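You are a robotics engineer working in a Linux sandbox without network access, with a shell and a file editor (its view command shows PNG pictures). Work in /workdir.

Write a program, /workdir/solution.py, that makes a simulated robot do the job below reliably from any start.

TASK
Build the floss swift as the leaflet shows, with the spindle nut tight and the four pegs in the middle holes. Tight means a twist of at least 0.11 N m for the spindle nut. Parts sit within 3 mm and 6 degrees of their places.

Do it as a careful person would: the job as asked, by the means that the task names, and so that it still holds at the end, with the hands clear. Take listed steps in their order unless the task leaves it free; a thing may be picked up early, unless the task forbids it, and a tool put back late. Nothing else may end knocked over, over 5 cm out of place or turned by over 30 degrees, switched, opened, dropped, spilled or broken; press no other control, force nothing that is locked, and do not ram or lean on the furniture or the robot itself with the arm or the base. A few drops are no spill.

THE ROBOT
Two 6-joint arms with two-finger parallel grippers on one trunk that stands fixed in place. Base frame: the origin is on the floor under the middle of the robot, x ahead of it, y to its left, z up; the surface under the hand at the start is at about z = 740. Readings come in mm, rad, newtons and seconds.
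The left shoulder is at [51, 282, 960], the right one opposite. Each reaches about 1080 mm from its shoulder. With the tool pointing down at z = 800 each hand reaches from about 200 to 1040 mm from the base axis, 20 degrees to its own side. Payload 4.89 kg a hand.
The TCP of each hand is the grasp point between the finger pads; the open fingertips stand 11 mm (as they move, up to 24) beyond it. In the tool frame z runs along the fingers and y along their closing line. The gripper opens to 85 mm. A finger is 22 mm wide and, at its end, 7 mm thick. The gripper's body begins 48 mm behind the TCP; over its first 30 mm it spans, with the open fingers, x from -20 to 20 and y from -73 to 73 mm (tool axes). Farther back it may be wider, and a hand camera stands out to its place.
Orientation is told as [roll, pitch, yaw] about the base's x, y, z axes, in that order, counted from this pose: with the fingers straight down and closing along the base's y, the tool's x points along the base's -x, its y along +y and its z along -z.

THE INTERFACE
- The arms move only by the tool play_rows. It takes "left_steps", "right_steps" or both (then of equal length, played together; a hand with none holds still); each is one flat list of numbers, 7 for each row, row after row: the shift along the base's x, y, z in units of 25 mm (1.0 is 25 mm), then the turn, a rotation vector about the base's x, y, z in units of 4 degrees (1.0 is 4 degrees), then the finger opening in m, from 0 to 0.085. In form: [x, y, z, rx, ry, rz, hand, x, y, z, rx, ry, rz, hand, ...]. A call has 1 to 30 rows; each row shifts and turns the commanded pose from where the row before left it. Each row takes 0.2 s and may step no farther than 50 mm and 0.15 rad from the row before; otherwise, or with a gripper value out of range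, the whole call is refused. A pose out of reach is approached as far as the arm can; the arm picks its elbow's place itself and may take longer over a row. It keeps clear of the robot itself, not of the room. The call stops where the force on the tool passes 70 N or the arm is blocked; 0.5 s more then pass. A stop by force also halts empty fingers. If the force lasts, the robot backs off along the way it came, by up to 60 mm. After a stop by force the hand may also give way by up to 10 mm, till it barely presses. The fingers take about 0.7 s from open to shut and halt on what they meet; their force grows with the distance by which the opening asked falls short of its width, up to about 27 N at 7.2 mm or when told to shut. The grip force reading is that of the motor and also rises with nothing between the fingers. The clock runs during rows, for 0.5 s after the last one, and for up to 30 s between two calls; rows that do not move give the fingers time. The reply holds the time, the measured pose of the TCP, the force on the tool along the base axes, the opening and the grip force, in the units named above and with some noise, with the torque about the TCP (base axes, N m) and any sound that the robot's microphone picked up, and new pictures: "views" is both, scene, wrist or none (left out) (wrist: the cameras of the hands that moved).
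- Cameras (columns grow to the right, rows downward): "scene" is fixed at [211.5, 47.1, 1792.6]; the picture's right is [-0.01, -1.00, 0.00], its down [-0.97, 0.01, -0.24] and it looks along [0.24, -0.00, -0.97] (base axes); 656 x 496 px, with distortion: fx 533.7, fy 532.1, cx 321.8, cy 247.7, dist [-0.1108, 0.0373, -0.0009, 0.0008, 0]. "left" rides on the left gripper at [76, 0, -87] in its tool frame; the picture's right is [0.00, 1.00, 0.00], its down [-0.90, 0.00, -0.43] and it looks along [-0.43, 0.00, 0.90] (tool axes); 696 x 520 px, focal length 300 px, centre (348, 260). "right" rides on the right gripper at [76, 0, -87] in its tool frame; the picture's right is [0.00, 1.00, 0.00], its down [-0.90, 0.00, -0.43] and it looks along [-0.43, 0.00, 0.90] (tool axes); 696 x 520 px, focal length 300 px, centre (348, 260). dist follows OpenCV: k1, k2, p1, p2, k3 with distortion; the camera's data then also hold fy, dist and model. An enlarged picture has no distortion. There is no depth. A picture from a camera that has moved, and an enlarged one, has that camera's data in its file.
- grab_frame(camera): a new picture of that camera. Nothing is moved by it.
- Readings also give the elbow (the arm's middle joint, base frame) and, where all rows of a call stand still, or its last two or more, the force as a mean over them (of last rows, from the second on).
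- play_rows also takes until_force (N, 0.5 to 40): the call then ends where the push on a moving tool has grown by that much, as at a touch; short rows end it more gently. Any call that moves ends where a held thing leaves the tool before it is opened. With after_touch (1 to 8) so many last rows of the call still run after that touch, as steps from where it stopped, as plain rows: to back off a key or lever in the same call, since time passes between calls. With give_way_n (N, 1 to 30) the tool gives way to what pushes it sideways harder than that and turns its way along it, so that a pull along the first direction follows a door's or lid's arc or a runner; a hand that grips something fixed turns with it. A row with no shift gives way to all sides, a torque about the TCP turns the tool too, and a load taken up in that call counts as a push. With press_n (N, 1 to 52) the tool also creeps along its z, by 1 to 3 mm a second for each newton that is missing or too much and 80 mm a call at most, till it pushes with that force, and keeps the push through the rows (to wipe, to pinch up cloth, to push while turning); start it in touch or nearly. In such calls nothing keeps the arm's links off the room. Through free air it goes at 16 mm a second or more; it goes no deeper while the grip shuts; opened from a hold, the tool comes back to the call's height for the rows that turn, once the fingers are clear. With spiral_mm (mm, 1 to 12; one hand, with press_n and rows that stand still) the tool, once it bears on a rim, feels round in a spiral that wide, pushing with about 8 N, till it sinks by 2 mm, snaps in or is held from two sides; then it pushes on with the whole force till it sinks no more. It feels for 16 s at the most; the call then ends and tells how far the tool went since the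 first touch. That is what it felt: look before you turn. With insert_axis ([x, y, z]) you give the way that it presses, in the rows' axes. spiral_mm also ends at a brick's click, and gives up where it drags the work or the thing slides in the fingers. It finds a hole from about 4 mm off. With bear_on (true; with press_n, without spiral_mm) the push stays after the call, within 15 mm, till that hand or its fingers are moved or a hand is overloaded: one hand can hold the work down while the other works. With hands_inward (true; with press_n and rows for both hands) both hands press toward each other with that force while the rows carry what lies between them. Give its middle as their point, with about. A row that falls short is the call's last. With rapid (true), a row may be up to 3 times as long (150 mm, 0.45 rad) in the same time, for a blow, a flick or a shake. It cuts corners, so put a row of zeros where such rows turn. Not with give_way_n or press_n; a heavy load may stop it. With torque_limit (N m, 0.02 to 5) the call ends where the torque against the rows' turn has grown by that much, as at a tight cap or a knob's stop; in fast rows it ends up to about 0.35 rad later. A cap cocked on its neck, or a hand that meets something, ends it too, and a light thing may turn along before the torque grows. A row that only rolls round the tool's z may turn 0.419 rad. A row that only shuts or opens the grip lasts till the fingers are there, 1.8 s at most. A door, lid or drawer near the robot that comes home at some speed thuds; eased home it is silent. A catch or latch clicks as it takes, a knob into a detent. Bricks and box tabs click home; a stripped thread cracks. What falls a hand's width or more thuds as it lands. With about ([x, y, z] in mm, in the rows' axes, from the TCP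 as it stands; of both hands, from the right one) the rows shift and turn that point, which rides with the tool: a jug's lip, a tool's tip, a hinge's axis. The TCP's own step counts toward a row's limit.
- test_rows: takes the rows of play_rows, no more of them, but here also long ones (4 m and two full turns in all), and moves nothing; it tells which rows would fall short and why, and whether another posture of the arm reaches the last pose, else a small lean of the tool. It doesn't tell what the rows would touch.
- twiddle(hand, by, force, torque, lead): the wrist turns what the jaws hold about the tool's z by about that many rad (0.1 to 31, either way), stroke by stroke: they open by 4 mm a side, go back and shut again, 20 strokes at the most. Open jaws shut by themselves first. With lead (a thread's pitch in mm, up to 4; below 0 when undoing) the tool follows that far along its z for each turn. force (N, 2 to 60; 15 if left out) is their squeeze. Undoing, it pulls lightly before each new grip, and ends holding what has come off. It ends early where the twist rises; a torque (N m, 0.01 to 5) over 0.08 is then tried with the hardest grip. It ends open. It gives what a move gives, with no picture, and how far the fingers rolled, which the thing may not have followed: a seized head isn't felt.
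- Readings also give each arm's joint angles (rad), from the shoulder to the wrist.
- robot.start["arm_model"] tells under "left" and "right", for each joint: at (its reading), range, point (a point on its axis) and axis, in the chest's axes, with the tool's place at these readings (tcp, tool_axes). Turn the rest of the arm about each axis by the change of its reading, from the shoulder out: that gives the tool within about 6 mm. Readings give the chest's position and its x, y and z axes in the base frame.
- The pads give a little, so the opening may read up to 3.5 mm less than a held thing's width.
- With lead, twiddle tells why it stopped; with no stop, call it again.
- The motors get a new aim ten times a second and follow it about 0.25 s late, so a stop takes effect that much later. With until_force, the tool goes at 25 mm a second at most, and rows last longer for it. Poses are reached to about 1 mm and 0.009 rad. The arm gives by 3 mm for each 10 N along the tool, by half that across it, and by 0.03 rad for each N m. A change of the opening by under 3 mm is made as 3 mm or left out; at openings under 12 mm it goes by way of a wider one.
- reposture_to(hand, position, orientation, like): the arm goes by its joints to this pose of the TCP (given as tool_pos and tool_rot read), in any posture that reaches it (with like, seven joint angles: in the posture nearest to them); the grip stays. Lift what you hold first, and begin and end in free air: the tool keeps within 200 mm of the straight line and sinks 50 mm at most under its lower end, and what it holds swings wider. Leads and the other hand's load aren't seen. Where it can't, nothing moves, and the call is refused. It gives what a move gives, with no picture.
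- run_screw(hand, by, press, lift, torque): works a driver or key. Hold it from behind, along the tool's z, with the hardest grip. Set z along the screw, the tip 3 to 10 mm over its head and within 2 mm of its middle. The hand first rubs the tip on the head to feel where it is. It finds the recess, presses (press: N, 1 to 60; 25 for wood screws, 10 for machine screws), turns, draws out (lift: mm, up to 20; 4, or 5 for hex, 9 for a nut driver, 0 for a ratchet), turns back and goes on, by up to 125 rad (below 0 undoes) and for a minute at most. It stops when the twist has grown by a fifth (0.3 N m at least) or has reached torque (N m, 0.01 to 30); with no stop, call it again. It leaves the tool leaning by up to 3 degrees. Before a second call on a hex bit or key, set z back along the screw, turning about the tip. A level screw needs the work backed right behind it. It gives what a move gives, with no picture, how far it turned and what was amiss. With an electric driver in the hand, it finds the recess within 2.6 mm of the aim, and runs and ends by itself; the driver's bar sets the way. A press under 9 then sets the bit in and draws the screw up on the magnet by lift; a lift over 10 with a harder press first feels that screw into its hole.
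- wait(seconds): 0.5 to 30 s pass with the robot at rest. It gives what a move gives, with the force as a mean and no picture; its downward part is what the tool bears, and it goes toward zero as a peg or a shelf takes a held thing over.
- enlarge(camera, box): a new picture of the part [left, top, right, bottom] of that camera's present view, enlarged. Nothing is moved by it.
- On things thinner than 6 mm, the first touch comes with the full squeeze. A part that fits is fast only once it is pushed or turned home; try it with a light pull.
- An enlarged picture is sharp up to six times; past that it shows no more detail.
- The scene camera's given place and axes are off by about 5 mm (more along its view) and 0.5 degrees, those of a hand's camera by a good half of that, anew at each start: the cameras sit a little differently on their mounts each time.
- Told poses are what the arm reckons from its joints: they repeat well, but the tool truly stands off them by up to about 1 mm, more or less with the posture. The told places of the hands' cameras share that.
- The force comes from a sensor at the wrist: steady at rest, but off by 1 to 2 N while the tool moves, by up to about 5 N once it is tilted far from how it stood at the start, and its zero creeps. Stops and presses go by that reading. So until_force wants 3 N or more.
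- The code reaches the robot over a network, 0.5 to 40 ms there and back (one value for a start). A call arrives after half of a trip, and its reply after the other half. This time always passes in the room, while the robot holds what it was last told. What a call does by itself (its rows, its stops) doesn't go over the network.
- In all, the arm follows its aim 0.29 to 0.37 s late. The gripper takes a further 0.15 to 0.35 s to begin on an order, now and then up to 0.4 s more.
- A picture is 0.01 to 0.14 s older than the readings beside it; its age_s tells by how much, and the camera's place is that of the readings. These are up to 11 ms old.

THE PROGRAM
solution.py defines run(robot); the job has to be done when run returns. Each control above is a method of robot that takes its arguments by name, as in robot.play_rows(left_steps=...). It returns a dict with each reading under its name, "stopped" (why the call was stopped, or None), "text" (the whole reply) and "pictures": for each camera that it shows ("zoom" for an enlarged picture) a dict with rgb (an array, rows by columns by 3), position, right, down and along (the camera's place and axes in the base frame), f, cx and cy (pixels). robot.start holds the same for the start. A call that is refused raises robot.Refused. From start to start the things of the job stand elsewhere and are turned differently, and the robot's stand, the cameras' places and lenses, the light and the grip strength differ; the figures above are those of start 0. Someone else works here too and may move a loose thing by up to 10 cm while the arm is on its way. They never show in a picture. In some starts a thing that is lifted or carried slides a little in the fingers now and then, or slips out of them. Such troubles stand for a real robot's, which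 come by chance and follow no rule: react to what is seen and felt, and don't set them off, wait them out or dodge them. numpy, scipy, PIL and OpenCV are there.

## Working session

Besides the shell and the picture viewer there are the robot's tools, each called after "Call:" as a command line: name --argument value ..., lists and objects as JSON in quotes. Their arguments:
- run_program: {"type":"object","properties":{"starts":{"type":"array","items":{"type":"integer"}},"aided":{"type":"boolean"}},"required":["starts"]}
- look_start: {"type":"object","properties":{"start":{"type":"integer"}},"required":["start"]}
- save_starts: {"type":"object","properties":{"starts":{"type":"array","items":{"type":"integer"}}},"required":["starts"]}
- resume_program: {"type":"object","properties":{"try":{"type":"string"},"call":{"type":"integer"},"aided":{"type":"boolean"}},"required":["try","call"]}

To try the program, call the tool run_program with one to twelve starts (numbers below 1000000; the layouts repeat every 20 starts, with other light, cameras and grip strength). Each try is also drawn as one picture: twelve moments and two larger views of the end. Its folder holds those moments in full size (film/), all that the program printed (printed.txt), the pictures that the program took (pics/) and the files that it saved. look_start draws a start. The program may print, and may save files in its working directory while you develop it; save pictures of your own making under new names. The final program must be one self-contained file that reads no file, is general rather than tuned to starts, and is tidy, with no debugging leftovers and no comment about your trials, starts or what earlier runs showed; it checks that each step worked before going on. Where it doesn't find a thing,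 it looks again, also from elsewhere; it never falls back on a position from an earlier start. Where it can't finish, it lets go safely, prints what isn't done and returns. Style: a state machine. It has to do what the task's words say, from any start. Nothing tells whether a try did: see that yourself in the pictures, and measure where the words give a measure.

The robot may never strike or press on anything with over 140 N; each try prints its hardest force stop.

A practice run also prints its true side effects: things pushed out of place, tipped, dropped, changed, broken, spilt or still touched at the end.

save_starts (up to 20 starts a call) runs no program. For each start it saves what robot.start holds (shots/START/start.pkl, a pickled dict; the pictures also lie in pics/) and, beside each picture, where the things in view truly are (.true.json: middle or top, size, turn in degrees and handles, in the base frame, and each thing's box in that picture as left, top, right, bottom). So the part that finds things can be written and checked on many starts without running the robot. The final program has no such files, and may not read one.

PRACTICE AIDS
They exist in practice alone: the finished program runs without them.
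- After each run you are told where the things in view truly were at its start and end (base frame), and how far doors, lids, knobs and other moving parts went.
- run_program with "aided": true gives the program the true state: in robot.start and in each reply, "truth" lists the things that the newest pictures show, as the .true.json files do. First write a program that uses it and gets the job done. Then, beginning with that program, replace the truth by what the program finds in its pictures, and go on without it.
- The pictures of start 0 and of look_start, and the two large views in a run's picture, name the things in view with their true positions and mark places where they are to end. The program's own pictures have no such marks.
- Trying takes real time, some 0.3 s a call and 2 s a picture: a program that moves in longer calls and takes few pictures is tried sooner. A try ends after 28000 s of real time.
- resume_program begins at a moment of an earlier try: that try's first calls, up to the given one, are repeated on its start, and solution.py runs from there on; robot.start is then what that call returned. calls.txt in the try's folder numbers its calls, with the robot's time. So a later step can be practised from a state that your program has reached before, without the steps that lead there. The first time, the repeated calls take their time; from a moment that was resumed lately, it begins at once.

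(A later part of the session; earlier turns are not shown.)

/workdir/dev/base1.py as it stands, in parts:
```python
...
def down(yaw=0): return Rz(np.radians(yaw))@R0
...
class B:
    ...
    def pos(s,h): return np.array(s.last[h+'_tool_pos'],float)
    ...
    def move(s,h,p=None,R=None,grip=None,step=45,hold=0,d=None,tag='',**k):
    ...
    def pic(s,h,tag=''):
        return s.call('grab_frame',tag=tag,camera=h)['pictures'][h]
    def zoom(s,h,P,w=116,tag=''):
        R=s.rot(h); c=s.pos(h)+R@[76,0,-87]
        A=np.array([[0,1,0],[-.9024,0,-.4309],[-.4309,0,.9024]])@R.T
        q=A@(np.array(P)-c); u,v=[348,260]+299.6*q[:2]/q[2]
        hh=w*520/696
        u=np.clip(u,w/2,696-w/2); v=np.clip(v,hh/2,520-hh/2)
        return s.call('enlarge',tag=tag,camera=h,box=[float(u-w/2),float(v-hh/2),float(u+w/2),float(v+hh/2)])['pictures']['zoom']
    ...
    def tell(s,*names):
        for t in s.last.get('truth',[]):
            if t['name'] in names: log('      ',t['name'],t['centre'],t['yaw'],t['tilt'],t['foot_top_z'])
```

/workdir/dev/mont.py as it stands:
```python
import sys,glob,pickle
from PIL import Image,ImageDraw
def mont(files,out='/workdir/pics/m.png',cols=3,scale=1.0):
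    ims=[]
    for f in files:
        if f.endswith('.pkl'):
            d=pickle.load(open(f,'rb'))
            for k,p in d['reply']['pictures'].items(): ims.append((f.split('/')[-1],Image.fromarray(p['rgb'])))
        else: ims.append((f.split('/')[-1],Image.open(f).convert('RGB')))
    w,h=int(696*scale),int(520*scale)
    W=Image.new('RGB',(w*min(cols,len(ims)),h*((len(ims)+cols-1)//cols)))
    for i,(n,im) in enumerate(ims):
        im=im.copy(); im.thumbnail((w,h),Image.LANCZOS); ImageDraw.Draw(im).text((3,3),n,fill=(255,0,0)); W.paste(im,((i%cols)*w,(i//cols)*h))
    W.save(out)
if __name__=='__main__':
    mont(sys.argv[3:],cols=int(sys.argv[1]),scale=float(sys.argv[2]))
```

Call:
resume_program --try "runs/008_start0" --call 128 --aided true

```text
start 0: the program ran to its end; ended at 242 s after 40 calls; force stops 0; side effects: swift washer2 is still touched; swift nut is still touched; picture: runs/010_start0/film.png
truly, at the start (base frame, mm): cross foot middle [495.0, 295.0, 758.0], turned 0.0 degrees; wooden hub middle [538.0, -267.0, 764.0], turned -32.0 degrees; nylon washer middle [490.0, -175.0, 760.0], turned -90.0 degrees; nylon washer middle [570.0, -175.0, 760.0], turned -90.0 degrees; swift arm middle [503.0, 365.0, 757.0], turned 0.0 degrees; swift arm middle [503.0, 430.0, 757.0], turned 0.0 degrees; swift peg middle [405.0, -95.0, 790.0], turned -90.0 degrees; swift peg middle [465.0, -95.0, 790.0], turned -90.0 degrees; swift peg middle [525.0, -95.0, 790.0], turned -90.0 degrees; swift peg middle [585.0, -95.0, 790.0], turned -90.0 degrees; spindle nut middle [391.0, -141.0, 756.0], turned -129.0 degrees; teal t-shirt middle [915.0, -456.0, 768.0], its own corners (two of the hem, then the upper outer ends) [[852.0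, -438.0, 742.0], [881.0, -525.0, 742.0], [911.0, -552.0, 741.0], [871.0, -374.0, 741.0]], the middle of its top edge [1015.0, -477.0, 742.0], 20% lying open; spindle foot middle [500.0, 100.0, 791.0], turned -90.0 degrees; floss swift board middle [495.0, 100.0, 752.0], turned -90.0 degrees; swift leaflet middle [819.0, 166.0, 873.0], turned -85.0 degrees; folded teal t-shirt middle [540.0, -625.0, 771.0], turned -89.0 degrees
truly, at the end (base frame, mm): cross foot middle [499.0, 101.0, 758.0], turned -7.0 degrees; wooden hub middle [499.0, 101.0, 782.0], turned -42.0 degrees; nylon washer middle [499.0, 101.0, 820.0], turned -155.0 degrees; swift arm middle [499.0, 102.0, 810.0], turned -116.0 degrees; swift arm middle [499.0, 102.0, 810.0], turned -27.0 degrees; swift peg middle [405.0, -95.0, 790.0], turned -90.0 degrees; swift peg middle [465.0, -95.0, 790.0], turned -90.0 degrees; swift peg middle [525.0, -95.0, 790.0], turned -90.0 degrees; spindle nut middle [499.0, 101.0, 831.0], turned 135.0 degrees; spindle foot middle [499.0, 101.0, 791.0], turned -98.0 degrees; floss swift board middle [495.0, 100.0, 752.0], turned -90.0 degrees; swift leaflet middle [819.0, 166.0, 873.0], turned -85.0 degrees
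```

```bash
cd /workdir; d=$(ls -d runs/* | tail -1); echo $d; grep -v -E "^left_|^chest|^right_[etowg]|j7| open " $d/log.txt | sed 's/the commanded pose now lies.*//' | cut -c1-200
```

```text
runs/010_start0
1  210.1 [499.4, 99.0, 848.8] [0.002, -0.004, -1.995] F [0.9, -0.6, 2.3] T [0.07, 0.16, 0.01] o 25.2 27.1 
3 roll -4.00 214.0 [499.1, 99.2, 848.8] [0.004, -0.004, 2.003] F [-0.2, -0.5, -0.1] T [0.08, -0.03, 0.0] o 36.0 0.1 
4 close 215.3 [499.1, 99.2, 848.8] [0.004, -0.004, 2.003] F [-0.3, -0.8, 0.2] T [0.1, -0.04, -0.01] o 25.2 26.4 
5 push 216.6 [499.7, 99.6, 847.6] [0.0, -0.003, 2.002] F [-2.7, -2.8, 14.9] T [0.0, 0.05, -0.03] o 25.2 26.6 
6 roll 1.40 218.2 [499.9, 99.5, 846.9] [0.0, -0.005, 0.602] F [-2.4, -2.5, 14.3] T [-0.13, 0.19, 0.04] o 25.2 26.4 
       spindle nut [500.0, 99.0, 831.0] -177.0 0 [824.0, 838.0]
       spindle foot [500.0, 99.0, 791.0] -91.0 0 [749.0, 833.0]
8 roll 0.07 219.3 [500.0, 99.5, 846.9] [0.0, -0.005, 0.532] F [-2.7, -3.0, 15.0] T [-0.03, 0.12, 0.02] o 25.2 26.7 
9 roll 0.07 220.4 [500.0, 99.6, 846.9] [0.0, -0.007, 0.462] F [-3.0, -2.8, 14.7] T [-0.1, 0.12, 0.01] o 25.2 26.6 
       spindle nut [500.0, 99.0, 831.0] 175.0 0 [824.0, 838.0]
       spindle foot [500.0, 99.0, 791.0] -91.0 0 [749.0, 833.0]
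11 roll 0.07 221.5 [500.3, 99.6, 846.9] [0.002, -0.001, 0.392] F [-2.2, -3.3, 15.1] T [-0.03, 0.01, 0.04] o 25.2 27.0 
12 roll 0.07 222.6 [500.2, 99.6, 846.9] [0.002, -0.004, 0.327] F [-2.4, -3.9, 15.1] T [0.05, 0.0, 0.08] o 25.2 26.6 
       spindle nut [500.0, 99.0, 831.0] 167.0 0 [824.0, 838.0]
       spindle foot [500.0, 99.0, 791.0] -91.0 0 [749.0, 833.0]
14 roll 0.07 223.7 [500.0, 99.6, 846.8] [0.0, -0.007, 0.253] F [-0.2, -3.0, 14.1] T [-0.03, 0.14, 0.09] o 25.2 26.9 
15 roll 0.07 224.7 [500.3, 99.6, 846.9] [0.002, -0.002, 0.183] F [-2.1, -2.9, 14.7] T [-0.06, 0.02, 0.11] o 25.2 26.6 
       spindle nut [500.0, 99.0, 831.0] 159.0 0 [824.0, 838.0]
       spindle foot [500.0, 99.0, 791.0] -91.0 0 [749.0, 833.0]
17 roll 0.07 226.0 [500.2, 99.7, 846.8] [0.002, -0.003, 0.119] F [-2.4, -3.5, 15.0] T [0.01, 0.06, 0.16] o 25.2 26.5 
18 roll 0.07 227.1 [500.0, 99.7, 846.8] [0.002, -0.007, 0.051] F [-1.3, -2.2, 14.0] T [-0.12, 0.04, 0.18] o 25.2 27.1 
       spindle nut [500.0, 99.0, 831.0] 151.0 0 [824.0, 838.0]
       spindle foot [500.0, 99.0, 791.0] -91.0 0 [749.0, 833.0]
20 roll 0.07 228.2 [500.1, 99.7, 846.8] [0.002, -0.009, -0.021] F [-0.4, -2.7, 14.4] T [-0.05, 0.11, 0.19] o 25.2 27.0 
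21 roll 0.07 229.3 [500.1, 99.7, 846.7] [0.002, -0.005, -0.089] F [-0.3, -2.7, 15.2] T [-0.04, -0.01, 0.2] o 25.2 26.9 
       spindle nut [500.0, 100.0, 831.0] 144.0 0 [824.0, 838.0]
       spindle foot [500.0, 100.0, 791.0] -91.0 0 [749.0, 833.0]
23 roll 0.07 230.4 [500.7, 99.4, 846.6] [0.002, -0.003, -0.162] F [1.1, -3.1, 12.8] T [0.01, 0.1, 0.27] o 25.2 27.0 
24 roll 0.07 231.4 [501.2, 99.2, 846.6] [0.003, -0.009, -0.227] F [1.9, -2.7, 12.4] T [-0.03, 0.11, 0.28] o 25.2 27.1 
       spindle nut [500.0, 100.0, 831.0] 143.0 0 [824.0, 838.0]
       spindle foot [500.0, 100.0, 791.0] -91.0 0 [749.0, 833.0]
26 roll 0.07 232.5 [501.4, 99.1, 846.6] [0.002, -0.002, -0.299] F [1.7, -2.7, 12.1] T [-0.07, 0.07, 0.23] o 25.2 26.6 
27 roll 0.07 233.6 [501.2, 98.9, 846.6] [0.005, -0.007, -0.372] F [2.9, -2.9, 12.1] T [0.0, 0.07, 0.19] o 25.2 27.0 
       spindle nut [499.0, 100.0, 831.0] 142.0 0 [824.0, 838.0]
       spindle foot [499.0, 100.0, 791.0] -91.0 0 [749.0, 833.0]
29 roll 0.07 234.7 [500.7, 99.1, 846.6] [0.005, -0.004, -0.436] F [2.1, -1.7, 12.0] T [-0.06, 0.07, 0.25] o 25.2 26.5 
30 roll 0.07 235.8 [500.9, 99.1, 846.5] [0.006, -0.002, -0.509] F [0.9, -3.6, 11.7] T [0.12, 0.09, 0.32] o 25.2 27.0 
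       spindle nut [499.0, 100.0, 831.0] 142.0 0 [824.0, 838.0]
       spindle foot [499.0, 100.0, 791.0] -92.0 0 [749.0, 833.0]
32 roll 0.07 236.9 [500.8, 99.5, 846.5] [0.009, -0.003, -0.578] F [0.7, -1.4, 13.2] T [-0.07, 0.15, 0.35] o 25.2 26.8 
33 roll 0.07 237.9 [500.8, 100.0, 846.3] [0.005, 0.002, -0.649] F [1.0, -1.2, 11.9] T [-0.02, 0.11, 0.37] o 25.2 27.1 
       spindle nut [499.0, 101.0, 831.0] 136.0 0 [824.0, 838.0]
       spindle foot [499.0, 101.0, 791.0] -98.0 0 [749.0, 833.0]
35 roll 0.07 239.0 [501.0, 99.6, 846.3] [0.005, -0.005, -0.724] F [1.2, -0.4, 13.0] T [0.02, 0.09, 0.26] o 25.2 27.2 
36 roll 0.07 240.1 [500.7, 99.3, 846.4] [0.004, -0.002, -0.789] F [0.9, -2.9, 12.2] T [0.0, 0.21, 0.23] o 25.2 26.9 
       spindle nut [499.0, 101.0, 831.0] 135.0 0 [824.0, 838.0]
       spindle foot [499.0, 101.0, 791.0] -98.0 0 [749.0, 833.0]
38 roll 0.07 241.2 [500.7, 98.9, 846.5] [0.007, -0.004, -0.862] F [0.7, -3.5, 12.7] T [-0.02, 0.16, 0.19] o 25.2 26.7 
39 roll 0.07 242.3 [500.7, 98.8, 846.5] [0.003, 0.0, -0.934] F [0.3, -4.8, 12.7] T [-0.08, 0.14, 0.18] o 25.2 27.0 
       spindle nut [499.0, 101.0, 831.0] 135.0 0 [824.0, 838.0]
       spindle foot [499.0, 101.0, 791.0] -98.0 0 [749.0, 833.0]
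```

```bash
cd /workdir/dev; cat > e9.py <<'E'
def run(robot):
    b=B(robot); L,Rr='left','right'
    S=np.array([500,99.3])
    b.move(Rr,grip=40); b.move(Rr,d=[0,0,50]); b.move(Rr,R=down(0)); b.zoom(Rr,[S[0],S[1],835],160,tag='nut')
    for x,t,e in ((405,[-95,0],[0,0]),(465,[0,-95],[0,1.5]),(525,[95,0],[2.5,0])):
        b.move(Rr,[x,-95,900],down(0),grip=36)
        b.move(Rr,[x,-95,830]); b.move(Rr,grip=0,tag='close')
        b.move(Rr,[x,-95,830+100],step=20,tag='lift'); b.zoom(Rr,[x,-95,885],260,tag='peg')
        P=S+t+e
        b.move(Rr,[P[0],P[1],930],step=25,tag='over')
        b.move(Rr,[P[0],P[1],830+818-751+4],step=20,tag='over'); b.zoom(Rr,[P[0],P[1],825],116,tag='peg')
        b.move(Rr,d=[0,0,-24],step=3,until_force=5,tag='down'); b.zoom(Rr,[P[0],P[1],825],116,tag='peg');b.tell('swift peg','swift arm')
        if b.pos(Rr)[2]>890:
            b.move(Rr,hold=4,press_n=8,spiral_mm=3,tag='spiral');b.zoom(Rr,[P[0],P[1],825],116,tag='peg');b.tell('swift peg','swift arm')
        b.move(Rr,d=[0,0,-10],step=3,until_force=15,tag='down2'); b.pic(Rr);b.tell('swift peg','swift arm')
        b.move(Rr,grip=36,tag='open'); b.move(Rr,d=[0,0,50]); b.pic(Rr,'after');b.tell('swift peg','swift arm')
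E
cat base1.py e9.py > ../solution.py
```

```text
(no output)
```

Call:
resume_program --try "runs/008_start0" --call 128 --aided true

```text
start 0: the program ran to its end; ended at 264 s after 49 calls; force stops 0; side effects: swift peg1 on the floor; picture: runs/011_start0/film.png
truly, at the start (base frame, mm): cross foot middle [495.0, 295.0, 758.0], turned 0.0 degrees; wooden hub middle [538.0, -267.0, 764.0], turned -32.0 degrees; nylon washer middle [490.0, -175.0, 760.0], turned -90.0 degrees; nylon washer middle [570.0, -175.0, 760.0], turned -90.0 degrees; swift arm middle [503.0, 365.0, 757.0], turned 0.0 degrees; swift arm middle [503.0, 430.0, 757.0], turned 0.0 degrees; swift peg middle [405.0, -95.0, 790.0], turned -90.0 degrees; swift peg middle [465.0, -95.0, 790.0], turned -90.0 degrees; swift peg middle [525.0, -95.0, 790.0], turned -90.0 degrees; swift peg middle [585.0, -95.0, 790.0], turned -90.0 degrees; spindle nut middle [391.0, -141.0, 756.0], turned -129.0 degrees; teal t-shirt middle [915.0, -456.0, 768.0], its own corners (two of the hem, then the upper outer ends) [[852.0, -438.0, 742.0], [881.0, -525.0, 742.0], [911.0, -552.0, 741.0], [871.0, -374.0, 741.0]], the middle of its top edge [1015.0, -477.0, 742.0], 20% lying open; spindle foot middle [500.0, 100.0, 791.0], turned -90.0 degrees; floss swift board middle [495.0, 100.0, 752.0], turned -90.0 degrees; swift leaflet middle [819.0, 166.0, 873.0], turned -85.0 degrees; folded teal t-shirt middle [540.0, -625.0, 771.0], turned -89.0 degrees
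truly, at the end (base frame, mm): cross foot middle [498.0, 99.0, 758.0], turned 0.0 degrees; wooden hub middle [498.0, 99.0, 782.0], turned -32.0 degrees; nylon washer middle [497.0, 99.0, 820.0], turned -91.0 degrees; swift arm middle [498.0, 100.0, 810.0], turned -90.0 degrees; swift arm middle [498.0, 99.0, 810.0], turned 0.0 degrees; swift peg middle [504.0, -68.0, 769.0], turned 16.0 degrees; swift peg middle [690.0, 98.0, 749.0], turned -91.0 degrees; swift peg middle [585.0, -95.0, 790.0], turned -90.0 degrees; spindle nut middle [498.0, 99.0, 832.0], turned -97.0 degrees; spindle foot middle [498.0, 99.0, 791.0], turned -90.0 degrees; floss swift board middle [495.0, 100.0, 752.0], turned -90.0 degrees; swift leaflet middle [819.0, 166.0, 873.0], turned -85.0 degrees
```

```bash
cd /workdir; d=$(ls -d runs/* | tail -1); echo $d; grep -E "down|spiral|^  " $d/log.txt | grep -v "95.0, 790" | sed 's/the commanded pose now lies.*//' | cut -c1-330 | uniq; cd $d; python3 ../../dev/mont.py 3 0.6 $(ls c*pkl | head -6)
```

```text
runs/011_start0
13 down 226.9 [405.1, 99.9, 886.6] [-0.002, 0.003, -0.004] F [0.9, 0.5, 2.2] T [-0.07, 0.02, -0.01] o 18.7 26.9 stopped in row 7 (right hand): the force on the tool changed by as much as was asked; 
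       swift arm [500.0, 99.0, 810.0] -90.0 1 [802.0, 818.0]
       swift arm [500.0, 99.0, 811.0] 0.0 174 [789.0, 833.0]
       swift peg [405.0, 100.0, 849.0] -90.0 1 [809.0, 889.0]
15 down2 228.4 [405.4, 100.6, 882.0] [0.0, 0.002, -0.004] F [0.0, -0.5, 13.1] T [0.01, 0.12, -0.01] o 18.7 26.7 
       swift arm [499.0, 99.0, 811.0] -91.0 4 [801.0, 820.0]
       swift arm [499.0, 99.0, 811.0] -1.0 171 [782.0, 840.0]
       swift peg [405.0, 100.0, 844.0] -90.0 1 [805.0, 884.0]
       swift arm [500.0, 99.0, 810.0] -91.0 0 [802.0, 818.0]
       swift arm [500.0, 99.0, 810.0] -1.0 180 [802.0, 818.0]
       swift peg [473.0, 135.0, 9.0] -77.0 90 [-2.0, 21.0]
28 down 243.0 [500.2, 5.7, 887.6] [0.0, 0.0, -0.002] F [0.9, -0.3, 1.8] T [0.09, 0.12, 0.0] o 18.7 26.6 stopped in row 7 (right hand): the force on the tool changed by as much as was asked; 
       swift arm [500.0, 99.0, 811.0] -91.0 6 [789.0, 834.0]
       swift arm [500.0, 99.0, 811.0] -1.0 174 [801.0, 821.0]
       swift peg [473.0, 135.0, 9.0] -85.0 88 [-4.0, 21.0]
       swift peg [500.0, 6.0, 849.0] -90.0 1 [809.0, 889.0]
30 down2 244.4 [500.8, 6.3, 883.6] [0.002, -0.005, -0.003] F [0.0, -1.3, 14.3] T [0.07, 0.0, -0.02] o 18.7 26.9 
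       swift arm [500.0, 99.0, 811.0] -91.0 8 [784.0, 838.0]
       swift arm [500.0, 99.0, 811.0] 0.0 172 [800.0, 822.0]
       swift peg [473.0, 135.0, 9.0] -85.0 88 [-4.0, 21.0]
       swift peg [501.0, 6.0, 846.0] -90.0 0 [806.0, 886.0]
       swift arm [500.0, 99.0, 810.0] -90.0 0 [802.0, 818.0]
       swift arm [500.0, 99.0, 810.0] 0.0 180 [802.0, 818.0]
       swift peg [473.0, 135.0, 9.0] -85.0 88 [-4.0, 21.0]
       swift peg [494.0, -72.0, 784.0] 107.0 97 [769.0, 799.0]
43 down 259.6 [598.3, 99.3, 877.1] [0.002, 0.005, -0.002] F [1.1, -0.5, 1.8] T [0.07, 0.01, -0.01] o 18.7 26.9 
       swift arm [500.0, 99.0, 810.0] -90.0 1 [802.0, 819.0]
       swift arm [500.0, 99.0, 810.0] 0.0 177 [795.0, 826.0]
       swift peg [473.0, 135.0, 9.0] -85.0 88 [-4.0, 21.0]
       swift peg [504.0, -68.0, 769.0] 16.0 108 [744.0, 794.0]
       swift peg [598.0, 99.0, 838.0] -90.0 1 [799.0, 878.0]
45 down2 261.1 [600.0, 99.3, 871.4] [0.004, 0.0, -0.003] F [6.1, -0.9, 9.3] T [0.12, 0.09, -0.01] o 18.7 26.7 
       swift arm [498.0, 99.0, 810.0] -90.0 3 [801.0, 819.0]
       swift arm [498.0, 99.0, 811.0] 0.0 173 [786.0, 836.0]
       swift peg [473.0, 135.0, 9.0] -85.0 88 [-4.0, 21.0]
       swift peg [504.0, -68.0, 769.0] 16.0 108 [744.0, 794.0]
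       swift peg [598.0, 99.0, 833.0] -90.0 5 [792.0, 873.0]
       swift arm [498.0, 100.0, 810.0] -90.0 0 [802.0, 818.0]
       swift arm [498.0, 99.0, 810.0] 0.0 180 [802.0, 818.0]
       swift peg [473.0, 135.0, 9.0] -85.0 88 [-4.0, 21.0]
       swift peg [504.0, -68.0, 769.0] 16.0 108 [744.0, 794.0]
       swift peg [690.0, 98.0, 749.0] -91.0 90 [736.0, 763.0]
```

View /workdir/pics/m.png

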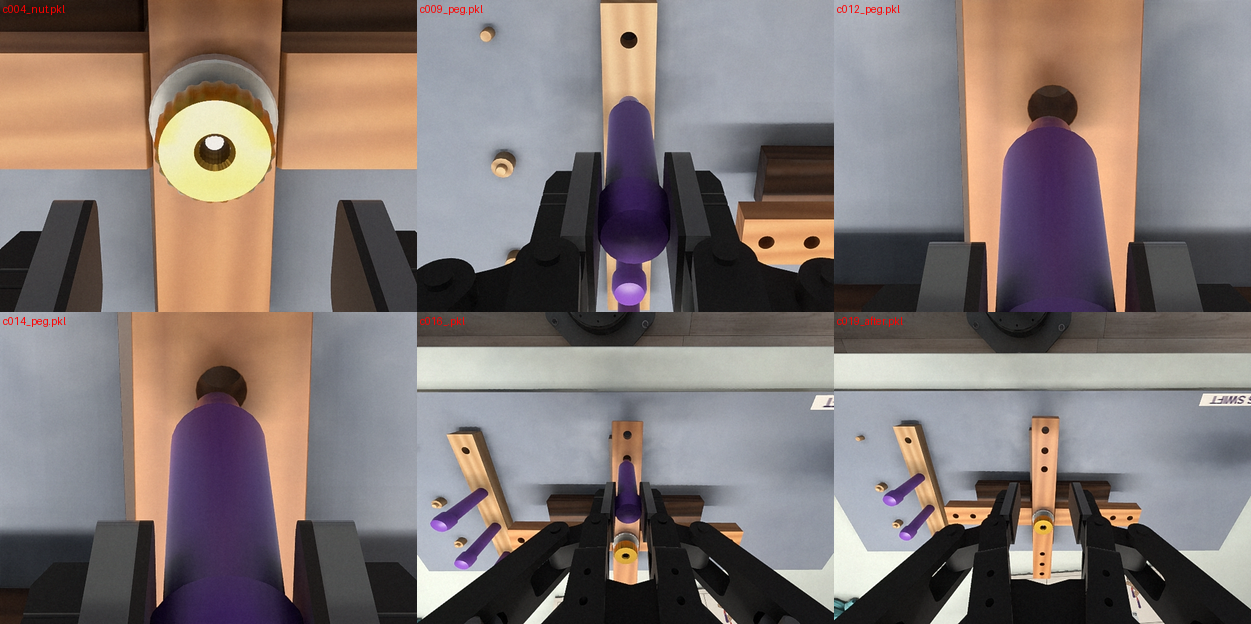

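```bash
cd /workdir/dev; sed -i 's/((405,\[-95,0\],\[0,0\]),(465,\[0,-95\],\[0,1.5\]),(525,\[95,0\],\[2.5,0\]))/((405,[-100,0],[0,0]),(465,[0,-100],[0,1.2]),(525,[100,0],[0,1.5]),(585,[0,100],[0,-2]))/; s/until_force=15/until_force=8/' e9.py; grep -n "for x" e9.py; cat base1.py e9.py > ../solution.py
```

```text
5:    for x,t,e in ((405,[-100,0],[0,0]),(465,[0,-100],[0,1.2]),(525,[100,0],[0,1.5]),(585,[0,100],[0,-2])):
```

Call:
resume_program --try "runs/008_start0" --call 128 --aided true

```text
start 0: the program ran to its end; ended at 277 s after 64 calls; force stops 0; side effects: swift peg1 on the floor; picture: runs/012_start0/film.png
truly, at the start (base frame, mm): cross foot middle [495.0, 295.0, 758.0], turned 0.0 degrees; wooden hub middle [538.0, -267.0, 764.0], turned -32.0 degrees; nylon washer middle [490.0, -175.0, 760.0], turned -90.0 degrees; nylon washer middle [570.0, -175.0, 760.0], turned -90.0 degrees; swift arm middle [503.0, 365.0, 757.0], turned 0.0 degrees; swift arm middle [503.0, 430.0, 757.0], turned 0.0 degrees; swift peg middle [405.0, -95.0, 790.0], turned -90.0 degrees; swift peg middle [465.0, -95.0, 790.0], turned -90.0 degrees; swift peg middle [525.0, -95.0, 790.0], turned -90.0 degrees; swift peg middle [585.0, -95.0, 790.0], turned -90.0 degrees; spindle nut middle [391.0, -141.0, 756.0], turned -129.0 degrees; teal t-shirt middle [915.0, -456.0, 768.0], its own corners (two of the hem, then the upper outer ends) [[852.0, -438.0, 742.0], [881.0, -525.0, 742.0], [911.0, -552.0, 741.0], [871.0, -374.0, 741.0]], the middle of its top edge [1015.0, -477.0, 742.0], 20% lying open; spindle foot middle [500.0, 100.0, 791.0], turned -90.0 degrees; floss swift board middle [495.0, 100.0, 752.0], turned -90.0 degrees; swift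 leaflet middle [819.0, 166.0, 873.0], turned -85.0 degrees; folded teal t-shirt middle [540.0, -625.0, 771.0], turned -89.0 degrees
truly, at the end (base frame, mm): cross foot middle [501.0, 99.0, 758.0], turned 0.0 degrees; wooden hub middle [502.0, 99.0, 782.0], turned -32.0 degrees; nylon washer middle [502.0, 99.0, 820.0], turned -75.0 degrees; swift arm middle [502.0, 100.0, 810.0], turned -73.0 degrees; swift arm middle [502.0, 100.0, 810.0], turned 17.0 degrees; swift peg middle [276.0, 247.0, 9.0], turned 134.0 degrees; swift peg middle [418.0, 49.0, 758.0], turned 113.0 degrees; swift peg middle [598.0, 104.0, 807.0], turned -90.0 degrees; swift peg middle [500.0, 197.0, 807.0], turned -90.0 degrees; spindle nut middle [502.0, 99.0, 832.0], turned -97.0 degrees; spindle foot middle [502.0, 99.0, 791.0], turned -90.0 degrees; floss swift board middle [495.0, 100.0, 752.0], turned -90.0 degrees; swift leaflet middle [819.0, 166.0, 873.0], turned -85.0 degrees
```

```bash
cd /workdir; d=$(ls -d runs/* | tail -1); echo $d; grep -E "down|spiral|^  " $d/log.txt | grep -v "95.0, 790" | sed 's/stopped in row.*//' | cut -c1-330 | awk '!s[$0]++'; cd $d; python3 ../../dev/mont.py 4 0.5 $(ls c*peg.pkl | head -12)
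```

```text
runs/012_start0
13 down 227.0 [400.2, 99.5, 875.4] [-0.002, 0.003, -0.002] F [0.5, 0.4, -0.3] T [-0.06, 0.0, 0.0] o 18.7 26.9 
       swift arm [500.0, 99.0, 810.0] -90.0 0 [802.0, 818.0]
       swift arm [500.0, 99.0, 811.0] 0.0 176 [794.0, 827.0]
       swift peg [401.0, 99.0, 838.0] -90.0 2 [798.0, 878.0]
15 down2 228.6 [399.6, 99.8, 871.8] [-0.002, 0.007, -0.002] F [-1.9, -0.4, 2.2] T [0.09, 0.07, -0.02] o 18.7 26.7 
       swift arm [501.0, 99.0, 810.0] -90.0 2 [802.0, 819.0]
       swift arm [501.0, 99.0, 811.0] 0.0 174 [789.0, 833.0]
       swift peg [401.0, 100.0, 835.0] -90.0 4 [794.0, 875.0]
       swift arm [502.0, 99.0, 810.0] -86.0 0 [802.0, 818.0]
       swift arm [502.0, 99.0, 810.0] 5.0 180 [801.0, 818.0]
       swift peg [399.0, 96.0, 850.0] -97.0 11 [809.0, 892.0]
28 down 241.7 [501.4, 0.3, 886.9] [-0.002, -0.002, 0.0] F [1.3, -1.1, 2.3] T [0.15, 0.18, -0.02] o 18.7 26.9 
       swift arm [502.0, 99.0, 811.0] -85.0 6 [788.0, 834.0]
       swift arm [502.0, 99.0, 811.0] 5.0 174 [798.0, 824.0]
       swift peg [398.0, 91.0, 849.0] -97.0 10 [808.0, 890.0]
       swift peg [500.0, 0.0, 848.0] -90.0 0 [809.0, 888.0]
30 down2 243.2 [501.8, 1.0, 886.2] [0.0, -0.007, 0.0] F [0.8, -0.6, 4.0] T [0.11, 0.1, -0.02] o 18.7 27.1 
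       swift arm [502.0, 99.0, 811.0] -85.0 7 [787.0, 835.0]
       swift arm [502.0, 99.0, 811.0] 5.0 173 [798.0, 825.0]
       swift peg [398.0, 90.0, 849.0] -96.0 10 [808.0, 890.0]
       swift peg [501.0, 1.0, 847.0] -90.0 0 [808.0, 887.0]
       swift arm [502.0, 100.0, 810.0] -73.0 0 [802.0, 818.0]
       swift arm [502.0, 100.0, 810.0] 17.0 180 [802.0, 818.0]
       swift peg [381.0, 174.0, 758.0] -40.0 88 [743.0, 772.0]
       swift peg [418.0, 49.0, 758.0] 117.0 88 [745.0, 770.0]
43 down 257.0 [598.8, 99.9, 875.3] [-0.002, 0.004, 0.0] F [0.5, -0.7, 0.4] T [0.1, 0.06, -0.01] o 18.7 26.5 
       swift peg [276.0, 247.0, 9.0] 134.0 88 [-6.0, 23.0]
       swift peg [418.0, 49.0, 758.0] 113.0 88 [745.0, 770.0]
       swift peg [600.0, 100.0, 838.0] -90.0 1 [798.0, 877.0]
45 down2 258.5 [598.9, 100.1, 865.2] [-0.002, 0.004, 0.0] F [0.3, -0.3, -0.3] T [0.05, 0.04, -0.01] o 18.7 27.2 
       swift peg [600.0, 100.0, 828.0] -90.0 1 [788.0, 867.0]
       swift peg [598.0, 104.0, 807.0] -90.0 5 [766.0, 847.0]
58 down 273.4 [499.3, 196.5, 875.1] [-0.002, 0.003, 0.0] F [0.9, -0.3, 0.4] T [0.05, 0.12, -0.01] o 18.7 26.7 
       swift peg [500.0, 197.0, 838.0] -90.0 1 [798.0, 877.0]
60 down2 274.9 [499.4, 196.5, 865.3] [-0.002, 0.003, 0.0] F [0.8, -0.4, -0.3] T [0.06, 0.13, 0.0] o 18.7 27.2 
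       swift peg [501.0, 197.0, 828.0] -90.0 1 [788.0, 867.0]
       swift peg [500.0, 197.0, 807.0] -90.0 1 [767.0, 846.0]
```

View /workdir/pics/m.png

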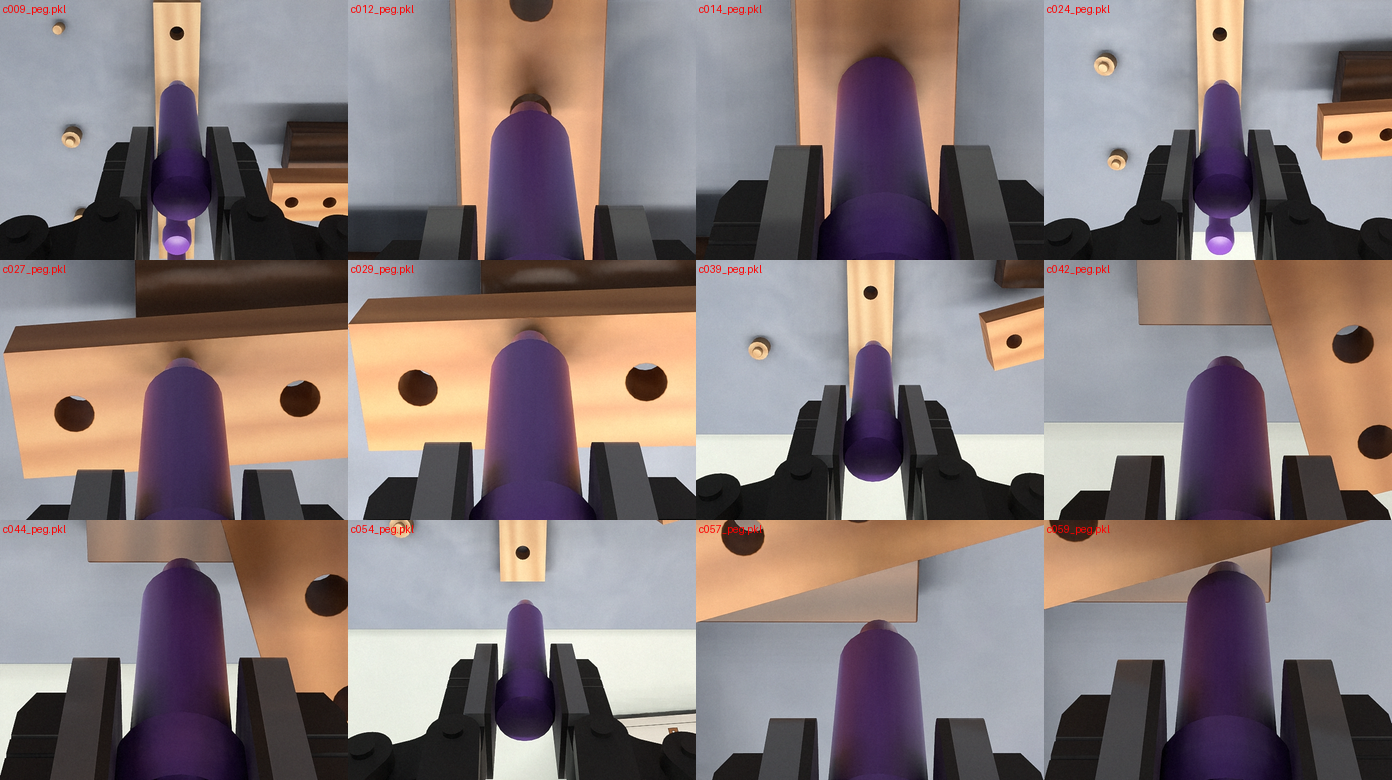

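```bash
cd /workdir; python3 - <<'E'
import pickle,numpy as np
from scipy.spatial.transform import Rotation as Rot
R0=np.diag([-1.,1,-1])
for s in range(0,20,2):
    d=pickle.load(open(f'shots/{s}/start.pkl','rb'))
    o=[]
    for h in('left','right'):
        p=d['pictures'][h]; R=Rot.from_euler('xyz',d[h+'_tool_rot']).as_matrix()@R0
        o.append((np.round(R.T@(p['position']-d[h+'_tool_pos']),1).tolist(),np.round(R.T@p['along'],3).tolist(),p['f'],p['cx'],p['rgb'].shape[:2],p.get('dist')))
    p=d['pictures']['scene']
    print(s,o[0],o[1][0],o[1][2],'|',p['f'],p.get('model'),p['rgb'].shape[:2])
E
python3 -c "import cv2,scipy,numpy;print(cv2.__version__,scipy.__version__,numpy.__version__)"; pip list 2>/dev/null | head -30
python3 dev/mont.py 4 0.5 shots/{3,5,7,8,12,13,16,19}/pics/000_right.png shots/{2,5,12,13}/pics/000_left.png
```

```text
0 ([76.1, -0.4, -86.5], [-0.431, 0.001, 0.902], 299.6, 348.0, (520, 696), None) [76.3, 0.1, -86.7] 299.6 | 533.7 radial (496, 656)
2 ([75.6, 0.4, -86.4], [-0.429, 0.001, 0.903], 299.6, 348.0, (520, 696), None) [76.2, 0.5, -86.6] 299.6 | 473.8 radial (496, 656)
4 ([75.8, 0.0, -86.4], [-0.43, 0.001, 0.903], 299.6, 348.0, (520, 696), None) [76.6, 0.1, -86.7] 299.6 | 506.0 radial (496, 656)
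6 ([75.9, -0.5, -86.5], [-0.431, 0.002, 0.902], 299.6, 348.0, (520, 696), None) [76.0, 0.2, -86.3] 299.6 | 480.6 radial (496, 656)
8 ([76.7, 0.6, -86.6], [-0.429, -0.001, 0.903], 299.6, 348.0, (520, 696), None) [76.9, -0.3, -86.4] 299.6 | 606.5 radial (496, 656)
10 ([77.0, -0.2, -86.6], [-0.431, 0.001, 0.902], 299.6, 348.0, (520, 696), None) [76.2, -0.6, -86.5] 299.6 | 492.3 radial (496, 656)
12 ([76.0, -0.5, -86.7], [-0.43, -0.0, 0.903], 299.6, 348.0, (520, 696), None) [76.0, 0.3, -86.6] 299.6 | 450.1 radial (496, 656)
14 ([76.6, 0.6, -86.6], [-0.43, 0.0, 0.903], 299.6, 348.0, (520, 696), None) [76.8, -0.2, -86.5] 299.6 | 532.3 radial (496, 656)
16 ([77.1, -0.1, -86.5], [-0.433, 0.001, 0.902], 299.6, 348.0, (520, 696), None) [76.1, -0.6, -86.4] 299.6 | 479.0 radial (496, 656)
18 ([76.7, -0.4, -86.4], [-0.43, -0.0, 0.903], 299.6, 348.0, (520, 696), None) [76.2, -0.5, -86.7] 299.6 | 485.1 radial (496, 656)
4.12.0 1.16.1 2.3.5
```

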